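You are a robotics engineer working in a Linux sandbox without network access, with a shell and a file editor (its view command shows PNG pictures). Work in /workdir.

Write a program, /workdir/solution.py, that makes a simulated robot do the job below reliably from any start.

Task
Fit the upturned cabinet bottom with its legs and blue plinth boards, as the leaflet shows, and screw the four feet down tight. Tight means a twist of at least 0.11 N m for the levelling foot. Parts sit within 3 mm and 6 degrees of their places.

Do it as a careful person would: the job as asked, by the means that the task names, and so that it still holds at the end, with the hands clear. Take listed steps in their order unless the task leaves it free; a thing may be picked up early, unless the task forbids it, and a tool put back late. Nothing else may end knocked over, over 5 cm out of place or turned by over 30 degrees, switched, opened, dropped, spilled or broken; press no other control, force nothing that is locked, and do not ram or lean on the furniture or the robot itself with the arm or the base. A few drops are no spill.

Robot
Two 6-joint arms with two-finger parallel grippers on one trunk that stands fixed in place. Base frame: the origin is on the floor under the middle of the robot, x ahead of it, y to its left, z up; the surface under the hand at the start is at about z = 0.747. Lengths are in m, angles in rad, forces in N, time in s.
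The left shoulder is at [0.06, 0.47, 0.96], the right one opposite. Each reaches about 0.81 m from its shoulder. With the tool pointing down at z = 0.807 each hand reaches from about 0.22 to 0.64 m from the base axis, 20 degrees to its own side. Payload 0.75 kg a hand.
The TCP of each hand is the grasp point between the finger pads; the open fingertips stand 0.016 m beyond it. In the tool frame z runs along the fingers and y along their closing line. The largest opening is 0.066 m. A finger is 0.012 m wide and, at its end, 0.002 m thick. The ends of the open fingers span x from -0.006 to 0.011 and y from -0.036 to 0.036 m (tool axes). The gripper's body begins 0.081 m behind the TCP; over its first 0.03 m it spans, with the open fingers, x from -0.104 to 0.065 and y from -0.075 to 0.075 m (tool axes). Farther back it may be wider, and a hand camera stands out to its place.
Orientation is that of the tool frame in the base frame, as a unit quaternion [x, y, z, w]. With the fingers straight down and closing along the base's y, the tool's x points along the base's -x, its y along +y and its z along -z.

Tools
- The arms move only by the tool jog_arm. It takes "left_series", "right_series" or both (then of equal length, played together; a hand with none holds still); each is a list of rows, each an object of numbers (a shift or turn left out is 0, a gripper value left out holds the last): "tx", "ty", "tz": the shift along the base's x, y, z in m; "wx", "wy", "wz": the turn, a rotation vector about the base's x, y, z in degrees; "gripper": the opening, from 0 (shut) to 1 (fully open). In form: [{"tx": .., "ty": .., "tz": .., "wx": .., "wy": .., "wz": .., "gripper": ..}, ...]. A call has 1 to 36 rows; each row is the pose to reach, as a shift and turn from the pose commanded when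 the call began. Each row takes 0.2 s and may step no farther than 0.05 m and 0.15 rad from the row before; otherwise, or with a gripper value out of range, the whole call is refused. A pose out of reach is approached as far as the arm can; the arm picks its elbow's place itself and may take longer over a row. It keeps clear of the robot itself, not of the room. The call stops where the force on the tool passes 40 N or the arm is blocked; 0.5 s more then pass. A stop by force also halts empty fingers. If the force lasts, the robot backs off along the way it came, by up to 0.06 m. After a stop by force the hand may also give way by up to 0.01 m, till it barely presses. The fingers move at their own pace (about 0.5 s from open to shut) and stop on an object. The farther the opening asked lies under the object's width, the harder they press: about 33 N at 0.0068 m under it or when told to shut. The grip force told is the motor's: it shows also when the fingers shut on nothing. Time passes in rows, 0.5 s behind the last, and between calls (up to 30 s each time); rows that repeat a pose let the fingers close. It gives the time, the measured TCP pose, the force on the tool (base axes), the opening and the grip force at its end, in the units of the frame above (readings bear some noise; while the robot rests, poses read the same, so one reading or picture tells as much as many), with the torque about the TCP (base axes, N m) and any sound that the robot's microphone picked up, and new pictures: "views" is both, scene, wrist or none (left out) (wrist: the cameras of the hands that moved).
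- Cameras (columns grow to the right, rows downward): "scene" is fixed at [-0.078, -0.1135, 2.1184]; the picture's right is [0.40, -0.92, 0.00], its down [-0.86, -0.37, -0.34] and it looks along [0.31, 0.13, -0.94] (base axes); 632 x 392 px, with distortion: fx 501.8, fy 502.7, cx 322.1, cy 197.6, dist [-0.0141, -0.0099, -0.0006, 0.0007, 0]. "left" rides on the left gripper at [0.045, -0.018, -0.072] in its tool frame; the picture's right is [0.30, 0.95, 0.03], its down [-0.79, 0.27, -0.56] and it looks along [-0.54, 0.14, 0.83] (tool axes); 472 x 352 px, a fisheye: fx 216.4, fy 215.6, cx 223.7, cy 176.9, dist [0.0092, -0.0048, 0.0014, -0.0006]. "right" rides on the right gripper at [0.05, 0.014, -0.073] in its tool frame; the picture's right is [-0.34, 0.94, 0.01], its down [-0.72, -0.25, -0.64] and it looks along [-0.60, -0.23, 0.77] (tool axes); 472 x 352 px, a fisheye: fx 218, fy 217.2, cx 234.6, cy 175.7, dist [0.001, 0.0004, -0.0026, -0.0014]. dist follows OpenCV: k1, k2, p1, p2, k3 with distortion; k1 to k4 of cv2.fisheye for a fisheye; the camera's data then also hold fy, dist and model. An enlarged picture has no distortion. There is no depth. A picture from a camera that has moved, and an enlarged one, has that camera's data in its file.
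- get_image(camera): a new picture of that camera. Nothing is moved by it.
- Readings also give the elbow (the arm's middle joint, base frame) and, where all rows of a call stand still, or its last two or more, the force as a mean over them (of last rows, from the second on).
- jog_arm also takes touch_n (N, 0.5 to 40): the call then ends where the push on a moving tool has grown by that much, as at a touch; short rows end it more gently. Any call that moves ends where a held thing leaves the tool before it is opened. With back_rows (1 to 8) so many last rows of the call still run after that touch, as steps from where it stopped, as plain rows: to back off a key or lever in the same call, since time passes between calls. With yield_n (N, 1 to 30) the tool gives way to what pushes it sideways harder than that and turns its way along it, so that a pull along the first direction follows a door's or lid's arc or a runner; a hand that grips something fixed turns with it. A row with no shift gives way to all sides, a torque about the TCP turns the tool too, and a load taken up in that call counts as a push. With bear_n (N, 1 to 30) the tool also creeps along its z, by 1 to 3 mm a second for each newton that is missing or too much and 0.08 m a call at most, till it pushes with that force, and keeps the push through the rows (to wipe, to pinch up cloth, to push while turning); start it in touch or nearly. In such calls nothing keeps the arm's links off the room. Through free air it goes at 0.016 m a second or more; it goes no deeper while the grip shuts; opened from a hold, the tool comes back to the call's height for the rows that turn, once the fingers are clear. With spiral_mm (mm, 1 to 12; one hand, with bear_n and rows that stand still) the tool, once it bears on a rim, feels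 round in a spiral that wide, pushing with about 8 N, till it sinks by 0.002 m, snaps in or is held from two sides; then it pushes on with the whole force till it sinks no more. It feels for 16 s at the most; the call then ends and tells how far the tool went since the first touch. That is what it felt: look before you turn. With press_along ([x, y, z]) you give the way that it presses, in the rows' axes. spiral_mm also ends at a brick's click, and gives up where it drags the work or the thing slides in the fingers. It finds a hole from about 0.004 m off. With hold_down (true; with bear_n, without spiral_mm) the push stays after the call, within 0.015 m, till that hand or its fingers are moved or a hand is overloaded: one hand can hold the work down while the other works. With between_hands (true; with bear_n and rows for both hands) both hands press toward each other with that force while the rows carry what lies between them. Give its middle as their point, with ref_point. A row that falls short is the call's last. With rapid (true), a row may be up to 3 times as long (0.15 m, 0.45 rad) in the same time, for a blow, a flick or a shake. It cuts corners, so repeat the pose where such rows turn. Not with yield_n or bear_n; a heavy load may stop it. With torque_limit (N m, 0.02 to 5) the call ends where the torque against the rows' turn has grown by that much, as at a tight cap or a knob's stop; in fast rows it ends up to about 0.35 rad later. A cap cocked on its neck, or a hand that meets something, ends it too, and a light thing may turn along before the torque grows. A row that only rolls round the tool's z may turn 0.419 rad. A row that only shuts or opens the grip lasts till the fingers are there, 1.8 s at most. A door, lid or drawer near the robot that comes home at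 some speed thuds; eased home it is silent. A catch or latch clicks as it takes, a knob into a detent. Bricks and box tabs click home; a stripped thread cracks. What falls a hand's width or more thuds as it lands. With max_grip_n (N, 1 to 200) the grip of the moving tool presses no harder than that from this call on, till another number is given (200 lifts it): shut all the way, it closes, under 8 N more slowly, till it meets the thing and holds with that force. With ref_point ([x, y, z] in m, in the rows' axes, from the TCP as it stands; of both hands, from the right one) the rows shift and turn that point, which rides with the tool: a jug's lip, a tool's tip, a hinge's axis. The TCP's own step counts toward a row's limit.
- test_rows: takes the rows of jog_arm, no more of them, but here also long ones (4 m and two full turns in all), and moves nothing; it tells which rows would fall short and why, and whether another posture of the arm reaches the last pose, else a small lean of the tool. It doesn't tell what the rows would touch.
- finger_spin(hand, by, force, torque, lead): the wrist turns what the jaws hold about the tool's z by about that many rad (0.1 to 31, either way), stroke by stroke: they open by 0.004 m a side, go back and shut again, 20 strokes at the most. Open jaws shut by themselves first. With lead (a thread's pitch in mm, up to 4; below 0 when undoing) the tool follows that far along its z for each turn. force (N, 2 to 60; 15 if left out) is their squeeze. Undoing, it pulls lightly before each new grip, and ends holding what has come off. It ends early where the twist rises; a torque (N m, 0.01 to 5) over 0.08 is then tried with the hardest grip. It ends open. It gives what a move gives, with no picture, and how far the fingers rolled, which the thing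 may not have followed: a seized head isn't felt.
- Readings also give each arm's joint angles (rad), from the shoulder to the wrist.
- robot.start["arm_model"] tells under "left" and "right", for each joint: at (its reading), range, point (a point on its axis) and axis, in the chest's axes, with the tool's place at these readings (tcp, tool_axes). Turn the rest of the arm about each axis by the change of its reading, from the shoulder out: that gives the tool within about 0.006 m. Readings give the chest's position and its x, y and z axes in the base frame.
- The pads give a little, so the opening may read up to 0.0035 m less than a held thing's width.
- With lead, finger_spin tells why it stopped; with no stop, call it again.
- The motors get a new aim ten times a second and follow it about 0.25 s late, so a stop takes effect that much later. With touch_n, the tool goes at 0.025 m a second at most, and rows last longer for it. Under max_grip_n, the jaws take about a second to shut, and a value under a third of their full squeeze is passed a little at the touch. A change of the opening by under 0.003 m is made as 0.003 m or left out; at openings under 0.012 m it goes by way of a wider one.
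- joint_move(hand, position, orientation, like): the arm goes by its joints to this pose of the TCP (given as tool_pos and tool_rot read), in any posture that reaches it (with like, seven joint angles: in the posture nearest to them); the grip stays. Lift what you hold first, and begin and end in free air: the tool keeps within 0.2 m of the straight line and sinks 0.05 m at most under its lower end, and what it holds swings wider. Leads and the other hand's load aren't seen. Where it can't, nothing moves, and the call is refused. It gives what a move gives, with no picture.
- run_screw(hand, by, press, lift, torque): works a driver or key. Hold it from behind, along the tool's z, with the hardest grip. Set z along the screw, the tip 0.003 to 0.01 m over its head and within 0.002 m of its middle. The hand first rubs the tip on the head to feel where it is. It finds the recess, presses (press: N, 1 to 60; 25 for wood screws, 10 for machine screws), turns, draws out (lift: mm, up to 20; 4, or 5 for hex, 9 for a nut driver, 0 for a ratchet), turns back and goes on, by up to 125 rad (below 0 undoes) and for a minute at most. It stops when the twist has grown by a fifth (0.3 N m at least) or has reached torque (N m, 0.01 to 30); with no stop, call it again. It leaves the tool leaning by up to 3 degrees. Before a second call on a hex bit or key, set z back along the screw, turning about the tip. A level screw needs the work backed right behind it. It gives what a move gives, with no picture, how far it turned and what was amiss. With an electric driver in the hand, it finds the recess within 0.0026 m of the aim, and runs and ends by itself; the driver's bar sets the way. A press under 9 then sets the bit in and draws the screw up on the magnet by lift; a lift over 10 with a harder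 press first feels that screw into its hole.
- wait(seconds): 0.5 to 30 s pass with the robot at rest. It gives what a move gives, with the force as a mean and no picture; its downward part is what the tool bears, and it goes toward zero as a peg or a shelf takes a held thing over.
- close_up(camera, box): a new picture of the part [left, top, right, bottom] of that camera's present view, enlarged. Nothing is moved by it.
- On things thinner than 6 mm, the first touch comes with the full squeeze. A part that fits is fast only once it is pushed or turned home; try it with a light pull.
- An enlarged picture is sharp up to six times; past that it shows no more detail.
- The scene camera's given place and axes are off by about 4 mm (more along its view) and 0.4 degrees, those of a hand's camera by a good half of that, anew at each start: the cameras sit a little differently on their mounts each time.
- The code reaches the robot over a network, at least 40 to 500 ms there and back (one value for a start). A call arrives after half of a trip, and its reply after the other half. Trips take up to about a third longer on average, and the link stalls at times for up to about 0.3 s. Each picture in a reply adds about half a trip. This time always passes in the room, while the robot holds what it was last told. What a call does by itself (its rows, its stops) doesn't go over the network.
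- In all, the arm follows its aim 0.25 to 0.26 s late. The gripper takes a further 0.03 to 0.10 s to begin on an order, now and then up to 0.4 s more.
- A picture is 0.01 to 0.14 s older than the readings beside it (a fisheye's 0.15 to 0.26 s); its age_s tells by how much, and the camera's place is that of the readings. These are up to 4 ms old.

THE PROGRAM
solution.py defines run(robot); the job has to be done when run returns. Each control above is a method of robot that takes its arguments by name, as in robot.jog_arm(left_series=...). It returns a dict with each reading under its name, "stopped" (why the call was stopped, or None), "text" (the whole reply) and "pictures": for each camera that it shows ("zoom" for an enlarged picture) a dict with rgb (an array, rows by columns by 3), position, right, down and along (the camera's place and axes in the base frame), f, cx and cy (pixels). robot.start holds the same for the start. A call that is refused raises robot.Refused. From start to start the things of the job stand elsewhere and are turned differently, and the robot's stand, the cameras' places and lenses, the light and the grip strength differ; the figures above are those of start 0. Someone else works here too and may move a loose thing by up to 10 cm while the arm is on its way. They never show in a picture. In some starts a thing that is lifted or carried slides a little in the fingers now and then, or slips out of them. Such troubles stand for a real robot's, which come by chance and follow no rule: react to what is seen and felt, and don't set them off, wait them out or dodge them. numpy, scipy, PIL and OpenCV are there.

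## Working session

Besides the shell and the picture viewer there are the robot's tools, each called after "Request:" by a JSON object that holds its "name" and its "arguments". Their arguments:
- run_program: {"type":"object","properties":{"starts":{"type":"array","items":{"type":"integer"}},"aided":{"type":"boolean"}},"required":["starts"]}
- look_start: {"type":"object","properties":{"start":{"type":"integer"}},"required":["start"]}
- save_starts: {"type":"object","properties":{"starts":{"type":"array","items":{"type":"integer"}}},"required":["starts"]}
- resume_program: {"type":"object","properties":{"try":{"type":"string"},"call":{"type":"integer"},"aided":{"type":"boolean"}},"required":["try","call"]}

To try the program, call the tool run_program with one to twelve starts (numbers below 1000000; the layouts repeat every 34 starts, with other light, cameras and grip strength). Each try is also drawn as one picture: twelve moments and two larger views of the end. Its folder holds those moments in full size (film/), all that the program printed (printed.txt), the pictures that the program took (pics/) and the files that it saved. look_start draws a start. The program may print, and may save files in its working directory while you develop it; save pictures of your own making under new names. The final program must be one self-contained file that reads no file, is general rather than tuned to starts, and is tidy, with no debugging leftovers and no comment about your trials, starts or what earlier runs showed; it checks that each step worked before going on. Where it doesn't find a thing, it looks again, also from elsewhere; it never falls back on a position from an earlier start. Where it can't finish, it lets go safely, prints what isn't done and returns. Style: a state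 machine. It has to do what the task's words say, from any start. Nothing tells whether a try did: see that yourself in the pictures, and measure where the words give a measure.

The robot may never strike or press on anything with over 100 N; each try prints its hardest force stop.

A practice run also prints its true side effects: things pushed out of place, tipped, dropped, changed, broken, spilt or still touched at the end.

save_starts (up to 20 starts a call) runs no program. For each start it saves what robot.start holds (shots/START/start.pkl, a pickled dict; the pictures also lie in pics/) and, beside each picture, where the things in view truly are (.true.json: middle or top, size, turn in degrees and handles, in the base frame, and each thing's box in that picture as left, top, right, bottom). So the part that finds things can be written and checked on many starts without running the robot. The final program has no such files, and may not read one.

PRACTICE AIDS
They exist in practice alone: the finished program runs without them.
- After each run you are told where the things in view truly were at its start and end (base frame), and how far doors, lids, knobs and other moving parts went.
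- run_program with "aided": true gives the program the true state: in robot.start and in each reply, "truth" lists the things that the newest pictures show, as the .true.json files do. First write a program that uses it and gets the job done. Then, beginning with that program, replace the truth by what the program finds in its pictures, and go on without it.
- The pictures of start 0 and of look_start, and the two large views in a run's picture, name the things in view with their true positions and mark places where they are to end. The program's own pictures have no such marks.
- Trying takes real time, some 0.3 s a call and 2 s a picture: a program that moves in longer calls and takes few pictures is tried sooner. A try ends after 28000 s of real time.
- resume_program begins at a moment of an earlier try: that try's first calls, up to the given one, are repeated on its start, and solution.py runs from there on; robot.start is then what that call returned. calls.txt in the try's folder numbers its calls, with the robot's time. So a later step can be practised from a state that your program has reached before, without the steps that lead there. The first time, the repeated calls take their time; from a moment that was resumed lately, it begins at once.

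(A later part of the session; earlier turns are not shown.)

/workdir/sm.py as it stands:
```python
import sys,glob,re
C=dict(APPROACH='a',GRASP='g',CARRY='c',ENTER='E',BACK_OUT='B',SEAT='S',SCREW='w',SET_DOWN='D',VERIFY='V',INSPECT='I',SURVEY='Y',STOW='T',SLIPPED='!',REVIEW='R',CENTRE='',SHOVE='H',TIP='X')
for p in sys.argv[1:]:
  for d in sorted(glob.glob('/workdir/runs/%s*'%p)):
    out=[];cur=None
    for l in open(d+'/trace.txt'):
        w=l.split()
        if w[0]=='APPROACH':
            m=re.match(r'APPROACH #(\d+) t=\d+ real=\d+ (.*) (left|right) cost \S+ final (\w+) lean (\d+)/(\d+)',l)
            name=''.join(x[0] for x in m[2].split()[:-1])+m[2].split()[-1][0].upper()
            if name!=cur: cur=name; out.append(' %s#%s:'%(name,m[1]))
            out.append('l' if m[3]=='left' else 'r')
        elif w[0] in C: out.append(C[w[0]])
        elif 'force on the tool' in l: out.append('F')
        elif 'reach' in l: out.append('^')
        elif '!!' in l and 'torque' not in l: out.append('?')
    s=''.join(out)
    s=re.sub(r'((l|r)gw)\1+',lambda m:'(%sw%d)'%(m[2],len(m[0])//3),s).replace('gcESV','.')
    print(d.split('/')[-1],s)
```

Request:
{"name": "run_program", "arguments": {"starts": [99,55,98,67,47,117,43,45], "aided": true}}

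```text
start 99: the program ran to its end; ended at 2508 s after 1136 calls; force stops 0; side effects: none; picture: runs/037_start99/film.png
truly, at the start (base frame, m): leg socket middle [0.224, 0.23, 0.784], turned 107.0 degrees; square leg middle [0.285, -0.037, 0.801], turned -74.0 degrees; leg socket middle [0.255, 0.161, 0.784], turned 29.0 degrees; square leg middle [0.346, -0.024, 0.801], turned -171.0 degrees; leg socket middle [0.249, 0.101, 0.784], turned 95.0 degrees; square leg middle [0.6, -0.045, 0.767], turned 112.0 degrees; leg socket middle [0.265, 0.032, 0.784], turned 103.0 degrees; square leg middle [0.505, 0.127, 0.799], turned 44.0 degrees; long plinth board middle [0.366, 0.407, 0.799], turned -34.0 degrees; short plinth board middle [0.344, -0.159, 0.799], turned -169.0 degrees; long plinth board middle [0.328, 0.586, 0.77], turned 12.0 degrees; short plinth board middle [0.493, -0.129, 0.799], turned -169.0 degrees; levelling foot middle [0.299, -0.103, 0.782], turned 173.0 degrees; levelling foot middle [0.525, -0.185, 0.767], turned -157.0 degrees; levelling foot middle [0.421, -0.078, 0.782], turned 163.0 degrees; levelling foot middle [0.482, -0.066, 0.782], turned -174.0 degrees
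truly, at the end (base frame, m): leg socket middle [0.422, 0.113, 0.788], turned 101.0 degrees; square leg middle [0.394, 0.252, 0.817], turned 12.0 degrees; leg socket middle [0.394, 0.252, 0.788], turned 102.0 degrees; square leg middle [0.323, 0.237, 0.817], turned -168.0 degrees; leg socket middle [0.323, 0.237, 0.788], turned 101.0 degrees; square leg middle [0.352, 0.098, 0.817], turned 101.0 degrees; leg socket middle [0.352, 0.098, 0.788], turned 101.0 degrees; square leg middle [0.422, 0.113, 0.817], turned 12.0 degrees; long plinth board middle [0.417, 0.184, 0.813], turned 101.0 degrees; short plinth board middle [0.393, 0.071, 0.813], turned 11.0 degrees; long plinth board middle [0.328, 0.166, 0.813], turned -78.0 degrees; short plinth board middle [0.352, 0.278, 0.813], turned 12.0 degrees; levelling foot middle [0.394, 0.252, 0.849], turned -25.0 degrees; levelling foot middle [0.352, 0.098, 0.849], turned 116.0 degrees; levelling foot middle [0.422, 0.113, 0.849], turned -65.0 degrees; levelling foot middle [0.323, 0.237, 0.849], turned 116.0 degrees
16 done; reviews 3 real 3842 flB(-0.1,-0.2,-0.5) nlB(0.2,0.6,-0.5) lsB(-0.9,-0.5,-0.5) rsB(0.1,1.2,-0.5) flF(0.2,-0.3,-0.5) frF(0.2,0.4,-0.5) nlF(-0.1,0.1,-0.5) nrF(-0.3,-0.2,-0.5)

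start 55: the program ran to its end; ended at 1977 s after 977 calls; force stops 0; side effects: none; picture: runs/037_start55/film.png
truly, at the start (base frame, m): leg socket middle [0.313, 0.537, 0.766], turned -155.0 degrees; square leg middle [0.302, -0.034, 0.796], turned 93.0 degrees; leg socket middle [0.283, 0.194, 0.779], turned 99.0 degrees; square leg middle [0.536, -0.089, 0.794], turned 46.0 degrees; leg socket middle [0.286, 0.131, 0.779], turned 80.0 degrees; square leg middle [0.424, -0.029, 0.796], turned 93.0 degrees; leg socket middle [0.29, 0.042, 0.779], turned 93.0 degrees; square leg middle [0.546, -0.004, 0.794], turned 133.0 degrees; long plinth board middle [0.394, 0.339, 0.794], turned 2.0 degrees; short plinth board middle [0.34, -0.162, 0.794], turned -177.0 degrees; long plinth board middle [0.387, 0.409, 0.794], turned 4.0 degrees; short plinth board middle [0.49, -0.155, 0.794], turned -177.0 degrees; levelling foot middle [0.305, -0.101, 0.777], turned -145.0 degrees; levelling foot middle [0.366, -0.098, 0.777], turned -20.0 degrees; levelling foot middle [0.427, -0.095, 0.777], turned -86.0 degrees; levelling foot middle [0.453, -0.223, 0.762], turned 134.0 degrees
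truly, at the end (base frame, m): leg socket middle [0.387, 0.085, 0.783], turned 92.0 degrees; square leg middle [0.45, 0.227, 0.811], turned -178.0 degrees; leg socket middle [0.38, 0.224, 0.783], turned 92.0 degrees; leg socket middle [0.45, 0.227, 0.783], turned 93.0 degrees; square leg middle [0.457, 0.088, 0.811], turned 92.0 degrees; leg socket middle [0.457, 0.088, 0.783], turned 92.0 degrees; square leg middle [0.38, 0.224, 0.811], turned -177.0 degrees; long plinth board middle [0.374, 0.154, 0.808], turned -87.0 degrees; short plinth board middle [0.423, 0.052, 0.808], turned 2.0 degrees; long plinth board middle [0.462, 0.158, 0.808], turned 92.0 degrees; short plinth board middle [0.412, 0.26, 0.808], turned 3.0 degrees; levelling foot middle [0.45, 0.227, 0.843], turned 89.0 degrees; levelling foot middle [0.457, 0.088, 0.843], turned 127.0 degrees; levelling foot middle [0.38, 0.224, 0.843], turned 122.0 degrees; levelling foot middle [0.387, 0.085, 0.843], turned -109.0 degrees; used sanding disc middle [0.521, 0.662, 0.851], turned -87.0 degrees
16 done; reviews 2 real 2951 flB(-0.1,0.5,0.1) nlB(0.2,0.5,0.1) lsB(0.4,1.4,0.1) rsB(-0.3,0.6,0.1) flF(-0.1,0.4,-0.1) frF(-0.4,0.2,-0.1) nlF(0.4,-0.2,-0.1) nrF(0.1,-0.4,-0.1)

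start 98: the program did not end by itself; ended at 733 s after 392 calls; force stops 0; side effects: none; picture: runs/037_start98/film.png
truly, at the start (base frame, m): leg socket middle [0.389, 0.223, 0.786], turned -94.0 degrees; square leg middle [0.377, -0.071, 0.803], turned 86.0 degrees; leg socket middle [0.384, 0.151, 0.786], turned 86.0 degrees; square leg middle [0.438, -0.075, 0.803], turned 172.0 degrees; leg socket middle [0.382, 0.092, 0.786], turned 90.0 degrees; square leg middle [0.624, -0.026, 0.801], turned 178.0 degrees; leg socket middle [0.374, 0.007, 0.786], turned -94.0 degrees; square leg middle [0.614, -0.119, 0.801], turned -127.0 degrees; long plinth board middle [0.517, 0.285, 0.801], turned 0.0 degrees; short plinth board middle [0.4, -0.202, 0.801], turned 176.0 degrees; long plinth board middle [0.56, 0.482, 0.79], turned -3.0 degrees; short plinth board middle [0.55, -0.213, 0.801], turned 176.0 degrees; levelling foot middle [0.415, -0.269, 0.769], turned 69.0 degrees; levelling foot middle [0.433, -0.141, 0.784], turned 180.0 degrees; levelling foot middle [0.494, -0.146, 0.784], turned -4.0 degrees; levelling foot middle [0.696, -0.182, 0.769], turned 73.0 degrees
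truly, at the end (base frame, m): leg socket middle [0.475, 0.038, 0.79], turned -94.0 degrees; square leg middle [0.555, 0.172, 0.819], turned 176.0 degrees; leg socket middle [0.555, 0.172, 0.79], turned 86.0 degrees; square leg middle [0.546, 0.033, 0.819], turned -94.0 degrees; leg socket middle [0.545, 0.033, 0.79], turned -94.0 degrees; square leg middle [0.494, 0.083, 0.815], turned 175.0 degrees; leg socket middle [0.485, 0.177, 0.79], turned -94.0 degrees; square leg middle [0.484, 0.177, 0.819], turned -94.0 degrees; long plinth board middle [0.517, 0.285, 0.801], turned 0.0 degrees; short plinth board middle [0.4, -0.202, 0.801], turned 176.0 degrees; long plinth board middle [0.56, 0.482, 0.79], turned -3.0 degrees; short plinth board middle [0.55, -0.213, 0.801], turned 176.0 degrees; levelling foot middle [0.415, -0.269, 0.769], turned 69.0 degrees; levelling foot middle [0.433, -0.142, 0.784], turned 180.0 degrees; levelling foot middle [0.494, -0.146, 0.784], turned -4.0 degrees; levelling foot middle [0.696, -0.182, 0.769], turned 73.0 degrees

start 67: the program ran to its end; ended at 2150 s after 1063 calls; force stops 0; side effects: none; picture: runs/037_start67/film.png
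truly, at the start (base frame, m): leg socket middle [0.501, 0.45, 0.771], turned 64.0 degrees; square leg middle [0.286, -0.068, 0.795], turned 74.0 degrees; leg socket middle [0.33, 0.155, 0.778], turned 77.0 degrees; square leg middle [0.575, 0.056, 0.793], turned -121.0 degrees; leg socket middle [0.318, 0.096, 0.778], turned 70.0 degrees; square leg middle [0.409, -0.097, 0.795], turned -106.0 degrees; leg socket middle [0.305, -0.009, 0.778], turned 111.0 degrees; square leg middle [0.561, -0.01, 0.793], turned 41.0 degrees; long plinth board middle [0.471, 0.281, 0.793], turned -13.0 degrees; short plinth board middle [0.289, -0.206, 0.793], turned 167.0 degrees; long plinth board middle [0.49, 0.366, 0.793], turned 151.0 degrees; short plinth board middle [0.439, -0.241, 0.793], turned 167.0 degrees; levelling foot middle [0.271, -0.135, 0.776], turned -18.0 degrees; levelling foot middle [0.332, -0.149, 0.776], turned 96.0 degrees; levelling foot middle [0.393, -0.164, 0.776], turned -33.0 degrees; levelling foot middle [0.38, -0.287, 0.761], turned 141.0 degrees
truly, at the end (base frame, m): leg socket middle [0.403, 0.027, 0.782], turned -104.0 degrees; square leg middle [0.507, 0.149, 0.811], turned 166.0 degrees; leg socket middle [0.474, 0.01, 0.782], turned 76.0 degrees; square leg middle [0.436, 0.166, 0.811], turned -104.0 degrees; leg socket middle [0.507, 0.149, 0.782], turned 76.0 degrees; square leg middle [0.474, 0.01, 0.811], turned -104.0 degrees; leg socket middle [0.436, 0.166, 0.782], turned 76.0 degrees; long plinth board middle [0.499, 0.077, 0.807], turned 76.0 degrees; short plinth board middle [0.43, -0.015, 0.807], turned 166.0 degrees; long plinth board middle [0.412, 0.098, 0.807], turned -104.0 degrees; short plinth board middle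 [0.48, 0.192, 0.807], turned -13.0 degrees; levelling foot middle [0.507, 0.149, 0.844], turned 30.0 degrees; levelling foot middle [0.436, 0.166, 0.844], turned -140.0 degrees; levelling foot middle [0.474, 0.01, 0.844], turned 39.0 degrees; levelling foot middle [0.403, 0.027, 0.844], turned 129.0 degrees
16 done; reviews 2 real 3060 flB(-0.5,0.0,-0.6)t1 nlB(-0.2,-1.2,-0.6) lsB(0.1,-0.3,-0.6) rsB(0.9,0.5,-0.6) flF(-0.1,-0.1,0.2) frF(0.0,-0.2,0.2) nlF(-0.0,0.2,0.2) nrF(0.1,0.1,0.2)

start 47: the program ran to its end; ended at 2585 s after 1344 calls; force stops 0; side effects: none; picture: runs/037_start47/film.png
truly, at the start (base frame, m): leg socket middle [0.37, 0.167, 0.78], turned -116.0 degrees; square leg middle [0.332, -0.131, 0.797], turned 81.0 degrees; leg socket middle [0.355, 0.083, 0.78], turned -91.0 degrees; square leg middle [0.394, -0.14, 0.797], turned 81.0 degrees; leg socket middle [0.344, 0.007, 0.78], turned 91.0 degrees; square leg middle [0.576, -0.123, 0.795], turned 142.0 degrees; leg socket middle [0.315, -0.079, 0.779], turned -153.0 degrees; square leg middle [0.517, -0.159, 0.797], turned 81.0 degrees; long plinth board middle [0.482, 0.221, 0.795], turned -8.0 degrees; short plinth board middle [0.345, -0.266, 0.795], turned 171.0 degrees; long plinth board middle [0.574, 0.37, 0.795], turned -136.0 degrees; short plinth board middle [0.496, -0.29, 0.795], turned 171.0 degrees; levelling foot middle [0.439, -0.251, 0.775], turned -9.0 degrees; levelling foot middle [0.337, -0.327, 0.763], turned -148.0 degrees; levelling foot middle [0.596, -0.246, 0.763], turned -159.0 degrees; levelling foot middle [0.507, -0.227, 0.778], turned 24.0 degrees
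truly, at the end (base frame, m): leg socket middle [0.468, 0.106, 0.784], turned -100.0 degrees; square leg middle [0.539, 0.095, 0.813], turned 170.0 degrees; leg socket middle [0.539, 0.094, 0.783], turned 80.0 degrees; square leg middle [0.516, -0.045, 0.813], turned 80.0 degrees; leg socket middle [0.516, -0.045, 0.783], turned 80.0 degrees; square leg middle [0.445, -0.033, 0.813], turned 171.0 degrees; leg socket middle [0.445, -0.033, 0.783], turned -100.0 degrees; square leg middle [0.467, 0.107, 0.813], turned 80.0 degrees; long plinth board middle [0.447, 0.038, 0.809], turned -99.0 degrees; short plinth board middle [0.474, -0.073, 0.809], turned 171.0 degrees; long plinth board middle [0.536, 0.024, 0.809], turned 80.0 degrees; short plinth board middle [0.507, 0.137, 0.809], turned -8.0 degrees; levelling foot middle [0.445, -0.033, 0.845], turned 38.0 degrees; levelling foot middle [0.466, 0.107, 0.845], turned 111.0 degrees; levelling foot middle [0.516, -0.045, 0.845], turned -162.0 degrees; levelling foot middle [0.539, 0.095, 0.845], turned 69.0 degrees
16 done; reviews 2 real 3722 flB(0.8,0.3,-0.0) nlB(0.0,0.9,-0.0) lsB(2.2,2.7,-0.0) rsB(0.4,0.8,-0.0) flF(0.8,0.1,-0.4) frF(-0.0,-0.2,-0.4) nlF(0.7,2.4,-0.4)t2 nrF(0.2,0.1,-0.4)

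start 117: the program ran to its end; ended at 2358 s after 1212 calls; force stops 0; side effects: none; picture: runs/037_start117/film.png
truly, at the start (base frame, m): leg socket middle [0.301, 0.12, 0.786], turned 86.0 degrees; square leg middle [0.29, -0.18, 0.803], turned -95.0 degrees; leg socket middle [0.296, 0.047, 0.786], turned -108.0 degrees; square leg middle [0.349, -0.149, 0.801], turned 177.0 degrees; leg socket middle [0.291, -0.027, 0.786], turned 86.0 degrees; square leg middle [0.579, -0.146, 0.789], turned 86.0 degrees; leg socket middle [0.29, -0.091, 0.786], turned 92.0 degrees; square leg middle [0.531, -0.235, 0.801], turned 15.0 degrees; long plinth board middle [0.429, 0.189, 0.801], turned -10.0 degrees; short plinth board middle [0.313, -0.314, 0.801], turned 176.0 degrees; long plinth board middle [0.409, 0.429, 0.778], turned 26.0 degrees; short plinth board middle [0.466, -0.325, 0.801], turned 176.0 degrees; levelling foot middle [0.418, -0.373, 0.769], turned 92.0 degrees; levelling foot middle [0.31, -0.37, 0.769], turned 158.0 degrees; levelling foot middle [0.409, -0.256, 0.784], turned -123.0 degrees; levelling foot middle [0.472, -0.26, 0.784], turned -58.0 degrees
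truly, at the end (base frame, m): leg socket middle [0.399, 0.074, 0.79], turned 86.0 degrees; square leg middle [0.4, 0.074, 0.819], turned -94.0 degrees; leg socket middle [0.471, 0.069, 0.79], turned -94.0 degrees; square leg middle [0.471, 0.069, 0.819], turned 86.0 degrees; leg socket middle [0.461, -0.073, 0.79], turned 85.0 degrees; square leg middle [0.389, -0.068, 0.819], turned 176.0 degrees; leg socket middle [0.389, -0.068, 0.79], turned 85.0 degrees; square leg middle [0.461, -0.073, 0.819], turned 85.0 degrees; long plinth board middle [0.475, -0.003, 0.815], turned 85.0 degrees; short plinth board middle [0.422, -0.105, 0.815], turned 176.0 degrees; long plinth board middle [0.385, 0.003, 0.815], turned -94.0 degrees; short plinth board middle [0.437, 0.106, 0.815], turned -4.0 degrees; levelling foot middle [0.461, -0.073, 0.852], turned 114.0 degrees; levelling foot middle [0.389, -0.068, 0.852], turned 91.0 degrees; levelling foot middle [0.4, 0.074, 0.852], turned -31.0 degrees; levelling foot middle [0.471, 0.069, 0.852], turned 45.0 degrees
16 done; reviews 3 real 3434 flB(-0.3,-0.0,-0.7) nlB(-0.7,-0.1,-0.7) lsB(-0.6,0.4,-0.7) rsB(0.5,0.6,-0.7) flF(0.1,0.1,0.1) frF(-0.0,0.1,0.1) nlF(0.1,-1.1,0.1) nrF(-0.1,-0.1,0.1)

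start 43: the program ran to its end; ended at 1930 s after 986 calls; force stops 0; side effects: none; picture: runs/037_start43/film.png
truly, at the start (base frame, m): leg socket middle [0.284, 0.291, 0.777], turned -97.0 degrees; square leg middle [0.35, -0.001, 0.794], turned -169.0 degrees; leg socket middle [0.299, 0.21, 0.777], turned 112.0 degrees; square leg middle [0.411, 0.011, 0.794], turned -83.0 degrees; leg socket middle [0.313, 0.146, 0.777], turned 95.0 degrees; square leg middle [0.473, 0.023, 0.794], turned 7.0 degrees; leg socket middle [0.332, 0.066, 0.777], turned 101.0 degrees; square leg middle [0.596, 0.022, 0.792], turned -172.0 degrees; long plinth board middle [0.379, 0.4, 0.792], turned 7.0 degrees; short plinth board middle [0.408, -0.125, 0.792], turned -169.0 degrees; long plinth board middle [0.3, 0.53, 0.792], turned -16.0 degrees; short plinth board middle [0.558, -0.096, 0.792], turned -169.0 degrees; levelling foot middle [0.363, -0.068, 0.775], turned 102.0 degrees; levelling foot middle [0.424, -0.056, 0.775], turned 6.0 degrees; levelling foot middle [0.494, -0.17, 0.76], turned 10.0 degrees; levelling foot middle [0.547, -0.032, 0.775], turned 7.0 degrees
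truly, at the end (base frame, m): leg socket middle [0.391, 0.274, 0.78], turned -79.0 degrees; square leg middle [0.461, 0.287, 0.81], turned -79.0 degrees; leg socket middle [0.487, 0.147, 0.78], turned 100.0 degrees; square leg middle [0.487, 0.147, 0.81], turned -80.0 degrees; leg socket middle [0.461, 0.287, 0.78], turned 100.0 degrees; square leg middle [0.391, 0.274, 0.81], turned 101.0 degrees; leg socket middle [0.417, 0.134, 0.78], turned 100.0 degrees; square leg middle [0.417, 0.134, 0.81], turned -80.0 degrees; long plinth board middle [0.483, 0.218, 0.806], turned 101.0 degrees; short plinth board middle [0.42, 0.314, 0.806], turned 10.0 degrees; long plinth board middle [0.395, 0.202, 0.806], turned -80.0 degrees; short plinth board middle [0.459, 0.106, 0.806], turned 10.0 degrees; levelling foot middle [0.461, 0.287, 0.842], turned -131.0 degrees; levelling foot middle [0.487, 0.147, 0.842], turned 44.0 degrees; levelling foot middle [0.391, 0.274, 0.842], turned 66.0 degrees; levelling foot middle [0.417, 0.134, 0.842], turned 138.0 degrees
16 done; reviews 2 real 2808 flB(-0.7,0.4,0.4) nlB(-0.3,-0.2,0.4) lsB(-0.8,-0.2,0.4) rsB(-0.4,-0.6,0.4) flF(0.3,0.5,0.3) frF(-0.3,0.5,0.3) nlF(0.3,-0.5,0.3) nrF(-0.3,-0.5,0.3)

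start 45: the program ran to its end; ended at 3124 s after 1452 calls; force stops 0; side effects: none; picture: runs/037_start45/film.png
truly, at the start (base frame, m): leg socket middle [0.371, 0.2, 0.77], turned 84.0 degrees; square leg middle [0.596, -0.156, 0.785], turned 8.0 degrees; leg socket middle [0.603, -0.195, 0.769], turned -97.0 degrees; square leg middle [0.406, -0.073, 0.785], turned 4.0 degrees; leg socket middle [0.359, 0.062, 0.77], turned 92.0 degrees; square leg middle [0.615, -0.095, 0.785], turned 122.0 degrees; leg socket middle [0.349, -0.024, 0.77], turned 73.0 degrees; square leg middle [0.61, -0.032, 0.785], turned 122.0 degrees; long plinth board middle [0.488, 0.27, 0.785], turned -6.0 degrees; short plinth board middle [0.37, -0.241, 0.785], turned 174.0 degrees; long plinth board middle [0.532, 0.401, 0.785], turned 164.0 degrees; short plinth board middle [0.525, -0.256, 0.785], turned 174.0 degrees; levelling foot middle [0.343, -0.173, 0.768], turned 7.0 degrees; levelling foot middle [0.312, -0.293, 0.753], turned 138.0 degrees; levelling foot middle [0.469, -0.185, 0.768], turned -76.0 degrees; levelling foot middle [0.364, 0.125, 0.764], turned -113.0 degrees
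truly, at the end (base frame, m): leg socket middle [0.471, 0.149, 0.774], turned 84.0 degrees; square leg middle [0.528, -0.002, 0.804], turned 84.0 degrees; leg socket middle [0.456, 0.006, 0.774], turned -97.0 degrees; square leg middle [0.544, 0.141, 0.804], turned 84.0 degrees; leg socket middle [0.544, 0.141, 0.774], turned 83.0 degrees; leg socket middle [0.528, -0.002, 0.774], turned 84.0 degrees; square leg middle [0.456, 0.006, 0.804], turned 174.0 degrees; long plinth board middle [0.544, 0.069, 0.8], turned 83.0 degrees; short plinth board middle [0.487, -0.033, 0.8], turned -6.0 degrees; long plinth board middle [0.453, 0.079, 0.8], turned -96.0 degrees; short plinth board middle [0.509, 0.182, 0.8], turned -5.0 degrees; levelling foot middle [0.456, 0.006, 0.836], turned -140.0 degrees; levelling foot middle [0.47, 0.149, 0.837], turned -50.0 degrees; levelling foot middle [0.528, -0.002, 0.836], turned 152.0 degrees; levelling foot middle [0.544, 0.141, 0.836], turned 77.0 degrees
16 done; reviews 3 real 4272 flB(0.3,1.1,0.1) nlB(0.4,1.5,0.1) lsB(1.4,2.6,0.1) rsB(0.2,1.2,0.1) flF(0.0,-0.1,-0.3) frF(-0.1,0.3,-0.3) nlF(-0.0,1.2,0.7)t1 nrF(0.0,-0.4,-0.3)
```

```bash
cd /workdir; python sm.py 037 | cut -c1-1000; tail -5 runs/037_start98/trace.txt | cut -c1-200; cat runs/037_start98/printed.txt | tail -5; tail -2 runs/037_start98/calls.txt | cut -c1-200; dmesg 2>/dev/null | tail -3
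```

```text
037_start117 Y flS#21:lgcESBESVlgSVlgSV frS#124:r. nlS#166:l. nrS#199:rr. flL#234:r. frL#271:r.Y nlL#321:r.I nrL#363:r. flB#403:lgcDr. nlB#462:l. lsB#503:rgcDl. rsB#574:r. flF#624:rgcDlgcEBEw(lw2)^ frF#729:rgcEwrgw nlF#781:rgcEBEwlgw nrF#851:rgcEwrgw flF#900:(lw6)V frF#989:(rw3)V nlF#1033:(lw4)V nrF#1088:(rw3)VR flF#1142:lgV nlF#1164:lgVR lsB#1187:lgVR
037_start43 Y flS#21:lgcEBESV frS#61:l. nlS#91:ll. nrS#120:l. flL#148:l. frL#178:l. nlL#208:lgcEBEBEBESV nrL#266:lg^l. flB#314:l. nlB#346:l. lsB#378:rgcDl. rsB#445:rgcDlgcEBESVlgSV flF#544:lgcEwlgw frF#588:lgcEwlgw nlF#639:rgcDlgcEwlgw nrF#712:rgcDlgcEwlgw flF#780:(lw3)V frF#821:(lw3)V nlF#861:(lw3)V nrF#900:(lw3)VR flF#946:lgVlgVR
037_start45 Y flS#22:ll. frS#61:l. nlS#97:l. nrS#130:r. flL#168:l. frL#203:r. nlL#244:rgcDlgcEBESV nrL#311:r. flB#352:lgcDl.YIIYII nlB#464:l. lsB#499:rgcDl.lgSVlgSVlgSV rsB#622:rgcEBESV flF#687:lgcEw(lw2) frF#752:rgcEwrg(rw4) nlF#855:rgcDlgcEwlgw nrF#923:rgcEw(lw4) flF#1025:(lw5)V frF#1101:(rw2)rg(rw8)V nlF#1247:(lw3)V nrF#1287:(lw2)l^gw(lw3)VR flF#1373:lglgV nlF#1401:lgVRlgVR
037_start47 Y flS#21:lglgcEBESV frS#77:rgcEBESV nlS#125:l. nrS#157:r. flL#190:l. frL#228:r. nlL#263:rgcDl. nrL#322:r. flB#358:l. nlB#397:l. lsB#429:rgcDl. rsB#487:rgcEBESV flF#554:rgrgcDlgcEw(lw3) frF#651:rgcEw(rw3) nlF#726:rgcDlgcEwlgw nrF#795:rgcEwrgwrg(rw2) flF#878:(lw7)V frF#968:(rw4)^rg(rw4)V nlF#1086:(lw4)V nrF#1143:rgwrg(rw5)VR flF#1246:lgV nlF#1266:lgVlgVlgVlgVR
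037_start55 Y flS#22:llgcEBESV frS#64:l. nlS#93:l. nrS#119:l. flL#150:l. frL#179:l. nlL#210:l. nrL#246:r. flB#286:l. nlB#323:l. lsB#355:rgcDl. rsB#430:rgcDlIl. flF#521:lgcEwlgw frF#568:lgcEwlgw nlF#618:lgcEwlgw nrF#663:rgcEwlgw flF#716:(lw4)V frF#771:(lw4)V nlF#825:(lw4)V nrF#877:(lw4)VR flF#937:lgV nlF#953:lgVR
037_start67 Y flS#22:l. frS#57:l. nlS#93:l. nrS#122:ll. flL#159:l. frL#194:r. nlL#233:l. nrL#269:r. flB#305:l. nlB#341:l. lsB#376:rgcDl. rsB#448:rgcEBESVrgSV flF#527:lgcEwlgw frF#579:rgcEBEw(lw3) nlF#679:lgcEBEwlgw nrF#741:rgcEwlgw flF#794:(lw3)V frF#837:(lw7)V nlF#925:(lw3)V nrF#966:(lw4)VR frF#1025:lgV nrF#1041:lgVR
037_start98 Y flS#21:l. frS#57:lgcEBESV nlS#109:lgcEBESV nrS#152:lgcEBESV flL#195:l. frL#234:lgcEBESV nlL#285:rgcDl. nrL#343:rgcDIY
037_start99 Y flS#21:lgcEBESV frS#58:l. nlS#86:lgcEBEBEBEBEBEBEBEBETcDlgcEBESV nrS#227:ll. flL#257:l. frL#287:l. nlL#320:l. nrL#350:rrgcDTcDIlIYllgcDl. flB#474:l. nlB#510:l. lsB#544:rgcDl. rsB#614:r. flF#665:lgcEwlgw frF#712:lgcEwlgw nlF#756:lgcEwlgw nrF#800:rgcEwlgw flF#854:(lw4)V frF#907:(lw4)V nlF#961:(lw4)V nrF#1015:(lw4)VR flF#1076:lgV frF#1092:lgVR lsB#1112:lgVR
     see work 0.69 141 [0.1 -0.4 0.3 -0.1 -0.0 -0.0] #381
     see work 0.61 1132 [-0.8 -0.2 -0.3 -0.0 0.1 -0.0] #384
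     see work 0.63 1098 [0.2 0.1 -0.6 0.0 -0.1 -0.1] #388
     see work 0.66 734 [0.3 -0.5 -0.1 -0.1 -0.0 -0.1] #390
     see work 0.65 1203 [0.3 0.4 -0.3 0.1 -0.1 -0.0] #392
391 732.9 s jog_arm
392 733.0 s get_image
```

```bash
cd /workdir && ls && wc -l src/*.py && cat solution.py && cat dev.py && cat off.py
```

```text
__pycache__
camlib.py
dev.py
devarm.py
devlib.py
devlog.py
dv.py
ex.py
lg.py
off.py
pics
runs
sh.py
shots
sm.py
solution.py
src
start0
tmp
tr.py
tt.py
   166 src/a_geom.py
   200 src/b_shapes.py
   243 src/c_vision.py
   150 src/d_kin.py
   261 src/e_arm.py
   199 src/f_plan.py
   254 src/g_find.py
   143 src/h_kit.py
   674 src/i_job.py
  2290 total
import sys; sys.path.insert(0,'/workdir')
from dev import *
def run(robot):
    drive(robot,cap=7000,stall=1200)
import sys; sys.path.insert(0,'/workdir')
import devlog,pickle,time,traceback
asm=devlog.build(); globals().update({k:v for k,v in asm.__dict__.items() if not k.startswith('__')})
from PIL import Image
np.set_printoptions(precision=2,suppress=True,linewidth=200)
exec(open('/workdir/dv.py').read().split('np.set_printoptions')[1].split('\n',1)[1])
U=np.array([1e3]*3+[57.3]*3)
def _slim(v):
    d=dict(v.__dict__); d.pop('maps',None); d.pop('tone',None); d.pop('paints',None); return d
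def _fat(v,d):
    v.__dict__.update(d); v.tone=cv2.GaussianBlur(v.rgb.astype(np.float32),(0,0),0.7)
View.__getstate__=_slim; View.__setstate__=_fat
def _slimkit(k):
    d=dict(k.__dict__); d['_templates']={}; d['_grasps']={}; return d
Kit.__getstate__=_slimkit
# ---- tracing
LOG=[]
def say(*a):
    LOG.append(' '.join(str(x) for x in a)); open('trace.txt','a').write(LOG[-1]+'\n')
def f1(v): return '['+' '.join('%.1f'%x for x in v)+']'
class G: j=None; R=None; k=0; snaps=True
_search=asm.search
def search_(shape,T,views,spread,others=Solids(),*a,**k):
    f=_search(shape,T,views,spread,others,*a,**k); j=G.j
    if j is None: return f
    name=next((n for n,s in j.kit.shapes.items() if s is shape),'work'); piv=at(T,shape.middle) if name!='work' else j.arm.T[:3,3]
    say('     see',name,'%.2f'%f.score,f.count,f1(gap(T,f.T,piv)*U),'#%d'%G.R.n); G.k+=1
    if G.snaps and name!='panel': Image.fromarray(overlay(views[-1],[(shape,f.T,(0,255,0) if name=='work' else (255,0,0))],z=2,others=others)).save('s%03d_%d_%s.jpg'%(G.R.n,G.k,name),quality=80)
    return f
asm.search=search_
def wrap_(cls,name,show):
    f=getattr(cls,name)
    def g(self,*a,**k):
        r=f(self,*a,**k)
        if G.j is not None: show(self,r,*a,**k)
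        return r
    g.__name__=name; setattr(cls,name,g)
def extra(r): return ' | '.join(l for l in r['text'].split('\n') if not l.startswith(('left_','right_','chest','truth','clock','stops so far')) and 'joints allow' not in l)[:250]
def _jog(a,r,*x,**k):
    if r['stopped'] or extra(r): say('     !! #%d'%G.R.n,extra(r)[:150])
wrap_(Arm,'jog',_jog)
wrap_(Arm,'grip',lambda a,r,w,**k:say('    grip %.1f -> %.1f'%(w*1e3,a.width*1e3),'F',f1(a.force),f1(gap(G.j.part.T@G.j.move.grasp,a.T)*U) if w==0 and a.held is None else ''))
def _off(j,goal): return f1(np.kron(np.eye(2),j.kit.P[:3,:3].T)@j.offset(goal)*U)
wrap_(Job,'hover',lambda j,r,goal,h,tries=0:say('    hover %.1f'%(h*1e3),_off(j,goal),'F',f1(j.arm.force),'#%d'%G.R.n))
wrap_(Job,'sight_opening',lambda j,r,v:say('    opening',f1(np.kron(np.eye(2),j.kit.P[:3,:3].T)@gap(j.move.goal,r[0],at(j.move.goal,j.leads.mean(0)))*U),'pinch %.1f'%(r[1]*1e3)))
wrap_(Job,'ease_in',lambda j,r,goal,end,room:say('    eased',end,'%.1f'%(room*1e3),_off(j,goal),'F',f1(j.arm.force)))
wrap_(Job,'press',lambda j,r,goal,force,step,stop=0:say('    press %.0f to %.1f'%(force,stop*1e3),_off(j,goal),'F',f1(j.arm.force),'load %.1f #%d'%(j.arm.load,G.R.n)))
wrap_(Arm,'wind',lambda a,r,poses,*x,**k:say('    wind %d rows, turned before %.0f'%(len(poses),G.j.slot.turned/DEG),'left',f1(gap(poses[-1],a.T)*U),'F',f1(a.force),'M',r[a.side+'_torque'],'w%.1f'%(a.width*1e3),'h %.1f'%(G.j.offset(G.j.move.goal)[2]*1e3)))
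wrap_(Arm,'_absorb',lambda a,r,reply:a.posture[3]<0.25 and say('     !! elbow %.2f'%a.posture[3]))
wrap_(Arm,'gauge',lambda a,r:say('    gauge',a.side,r,f1(gap(a.told_mount,a.calibration.mount)*U)))
wrap_(Job,'centre',lambda j,r:say('    centred',_off(j,j.move.goal),'F',f1(j.arm.force)))
def _find(s,r,w):
    tr=[t for t in (G.R.truth or []) if t['name'] in KIND]; o=[]
    for p in r:
        c=s.kit.middle(p); o.append('%s %.1f (%d,%d,%d) t%.0f'%(p.kind,p.evidence,*(c*1e3),np.arccos(min(1,p.T[2,2]))/DEG))
    say('    found',{k:v for k,v in w.items() if v},'; '.join(o))
wrap_(Scout,'find',_find)
def true_offsets(j,truth):
    if not truth: return ''
    kit=j.kit; got={}
    for t in truth:
        kind=KIND.get(t['name'])
        if not kind: continue
        c=np.array(t['centre']); mid=lambda s:at(kit.homes(s)[0],kit.shapes[kind].middle)
        s=min((s for s in kit.slots if s.kind==kind),key=lambda s:norm(mid(s)-c))
        if norm(mid(s)-c)<0.04: got[s]=(at(inv(kit.P),mid(s)),at(inv(kit.P),c),t['tilt'])
    ref=[v for s,v in got.items() if s.kind=='socket']
    if len(ref)<3: return 'few sockets'
    a=np.array([v[0] for v in ref]); b=np.array([v[1] for v in ref]); A=(a-a.mean(0))@[1,1j,0]; B=(b-b.mean(0))@[1,1j,0]; w=(B*A.conj()).sum()/(abs(A)**2).sum()
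    o=[]
    for s in kit.slots:
        if s in got and s.kind not in('socket','leg'):
            m,c,t=got[s]; d=((c-b.mean(0))@[1,1j,0])/w-(m-a.mean(0))@[1,1j,0]
            o.append('%s%s(%.1f,%.1f,%.1f)%s'%(''.join(x[0] for x in s.name.split()[:-1]),s.name.split()[-1][0].upper(),d.real*1e3,d.imag*1e3,((c-b.mean(0))-(m-a.mean(0)))[2]*1e3,'t%d'%t if t else ''))
    return ' '.join(o)
def drive(robot,ck=None,until=None,patch=None,cap=4200,stall=700):
    t0=time.time()
    if ck:
        devlog.Logged.real=robot; R,j,name=pickle.load(open('/workdir/runs/'+ck,'rb')); state=getattr(j,name,None)
    else:
        R=devlog.Logged(robot); j=Job(R); state=j.gauge
    for a in j.arms.values(): a.__dict__.setdefault('first_posture',[0.9,0.3,0.,1.2,0.,1.7,0.]); a.__dict__.setdefault('posture',list(a.first_posture))
    j.__dict__.setdefault('hunts',0); G.j,G.R=j,R; counts={}; mark=(-1,0)
    if patch: state=patch(j) or state
    try:
        while state:
            name=state.__name__; counts[name]=counts.get(name,0)+1
            if name in('choose','enter','inspect','review'): pickle.dump((R,j,name),open('ck%d.pkl'%R.n,'wb'))
            info=''
            if name=='approach':
                m=j.move; lean=lambda T:np.arccos(min(1,-(T@m.grasp)[2,2]))/DEG
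                info='%s %s cost %.1f final %s lean %.0f/%.0f at %s'%(j.slot.name,m.arm.side,m.cost,m.final,lean(j.part.T),lean(m.goal),f1(j.kit.middle(j.part)*1e3))
            say('%s #%d t=%.0f real=%.0f'%(name.upper(),R.n,j.arm.clock,time.time()-t0),info)
            if until and until(j,name): break
            nd=sum(s.done for s in j.kit.slots)
            if nd!=mark[0]: mark=(nd,time.time())
            if time.time()-t0>cap or time.time()-mark[1]>stall*(1+(nd>11)): print('DEV ABORT',name,R.n); break
            state=state()
            if name=='review' or (name=='verify' and j.slot.kind=='foot'): say('    TRUE',true_offsets(j,R.truth))
            if name=='verify': say('    misfit',f1(j.kit.misfit(j.slot,j.part.T)*U),j.slot.done)
    except Exception: traceback.print_exc(file=sys.stdout)
    print(sum(s.done for s in j.kit.slots),'done; reviews',j.reviews,'real %.0f'%(time.time()-t0),true_offsets(j,R.truth) if j.reviews else '')
    R.save(); return j
def oldpatch(j):
    old=j.kit; kit=j.kit=Kit(); kit.settle(old.P,old.k); kit.loose=old.loose
    for a,b in zip(kit.slots,old.slots):
        a.done=b.done
        if b is j.slot: j.slot=a
    for a in j.arms.values():
        a.told_mount=a.calibration.mount; a.aim=a.chain.angles(a.reading)
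    j.arm.jog(np.zeros((1,6)))
    return j.enter

def watch(robot,kinds=('leg','long','short','foot','socket')):
    """after each jog: note true changes of the fitted parts"""
    last={}
    def show(a,r,*x,**k):
        tr=robot.get_image(camera=a.side).get('truth') or []; j=G.j; o=[]
        for t in tr:
            kind=KIND.get(t['name'])
            if kind not in kinds: continue
            c=np.array(t['centre']); s=min((s for s in j.kit.slots if s.kind==kind),key=lambda s:norm((at(j.kit.homes(s)[0],j.kit.shapes[kind].middle)-c)[:2]))
            if norm((at(j.kit.homes(s)[0],j.kit.shapes[kind].middle)-c))>0.03: continue
            nm=''.join(w[0] for w in s.name.split()[:-1])+kind[:2].upper()
            v=(*np.rint(c*1e3).astype(int),int(t['yaw']%90) if kind!='foot' else 0,t['tilt'])
            if last.get(nm)!=v: o.append('%s %d,%d,%d y%d t%d'%(nm,*v))
            last[nm]=v
        if o: say('      TRUE #%d'%G.R.n,'; '.join(o))
    wrap_(Arm,'jog',show)

_bs=asm.bore_shows
def bs_(kit,T,views,others):
    v=_bs(kit,T,views,others)
    if G.j is not None and v and T[2,2]<.9: say('     bore %.2f'%v)
    return v
asm.bore_shows=bs_
def odd(robot,kinds=('socket','leg','long','foot'),**kw):
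    """only handles the most awkward part, up to its entering"""
    S={}
    def until(j,name):
        kit=j.kit
        if name=='choose' and not S:
            tr=[t for t in robot.get_image(camera='scene')['truth'] if KIND.get(t['name']) in kinds]
            t=max(tr,key=lambda t:(t['tilt']>12)*(1000-100*kinds.index(KIND[t['name']]))+(KIND[t['name']]==kinds[0])*t['centre'][0]+t['tilt']/100); S['k']=KIND[t['name']]; c=np.array(t['centre'])
            print('odd',S['k'],t['tilt'],f1(c*1e3))
            order=['socket','leg','long','short','foot']
            for p in [p for p in kit.loose if p.kind==S['k'] and norm(kit.middle(p)-c)>0.04]:
                kit.slots.remove([s for s in kit.slots if s.kind==S['k']][0]); kit.shapes['x']=kit.shapes[p.kind]; p.kind='x'
            kit.slots.sort(key=lambda s:s.kind!=S['k'])
            miss=Kit.missing
            def m2(self):
                l=self.loose; self.loose=[p for p in l if p.kind!='x']; r=miss(self); self.loose=l; return r
            Kit.missing=m2
            so=Kit.slot_of; Kit.slot_of=lambda self,p:(p.kind=='x') or so(self,p)
            if S['k'] in('leg','long','foot','socket'):
                while sum(s.kind==S['k'] for s in kit.slots)>1: kit.slots.remove([s for s in kit.slots if s.kind==S['k']][0])
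        if name=='enter':
            print('held',[(t['name'],t['tilt']) for t in G.R.truth if norm(np.array(t['centre'])-at(j.arm.carried,j.shape.middle))<0.03]); return True
    return drive(robot,until=until,**kw)
import sys,os; sys.path.insert(0,'/workdir'); os.chdir('/workdir/tmp')
from dev import *
def openrun(run,ck):
    R,j,name=pickle.load(open('/workdir/runs/%s/ck%d.pkl'%(run,ck),'rb')); return j
_logs={}
def log(run):
    if run not in _logs: _logs[run]={n:(name,k,r) for f in sorted(glob.glob('/workdir/runs/%s/log*.pkl'%run)) for n,name,k,r in pickle.load(open(f,'rb'))}
    return _logs[run]
def views_at(j,run,n):
    L=log(run); ns=[n]
    while L[ns[0]-1][0]!='jog_arm': ns.insert(0,ns[0]-1)
    a=j.arm=j.arms[L[n][1]['camera']]; a._absorb(L[ns[0]-1][2])
    vs=[a._view(list(L[i][2]['pictures'].values())[0]) for i in ns]
    return vs
import re,glob
def cks(run): return sorted(int(re.findall(r'ck(\d+)',f)[0]) for f in glob.glob('/workdir/runs/%s/ck*.pkl'%run))
def at_call(run,n):
    j=openrun(run,max(c for c in cks(run) if c<=n)); return j,views_at(j,run,n)
def oldjob(s):
    """survey of an old run, with the present code"""
    d=sorted(glob.glob('/workdir/runs/01[789]_start%d/job.pkl'%s))[-1]; old=load(d)
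    class Fake: start=load('/workdir/shots/%d/start.pkl'%(s%34))
    j=Job(Fake); j.kit.settle(old.kit.P,old.kit.k); j.views=old.views; j.surveys=9; j.hunts=99; j.sightings=old.sightings
    for k,a in j.arms.items():
        c=old.arms[k].calibration; a.calibration.mount,a.calibration.state,a.calibration.spread=c.mount,c.state,c.spread
    c=d.replace('job','loose2')
    if os.path.exists(c) and not os.environ.get('FRESH'): j.kit.loose,j.kit.obstacles=load(c)
    else: j.kit.obstacles=find_leaflet(j.kit,j.views); j.scan(j.views); pickle.dump((j.kit.loose,j.kit.obstacles),open(c,'wb'))
    for p in j.kit.loose: p.inspected=True
    return j
```

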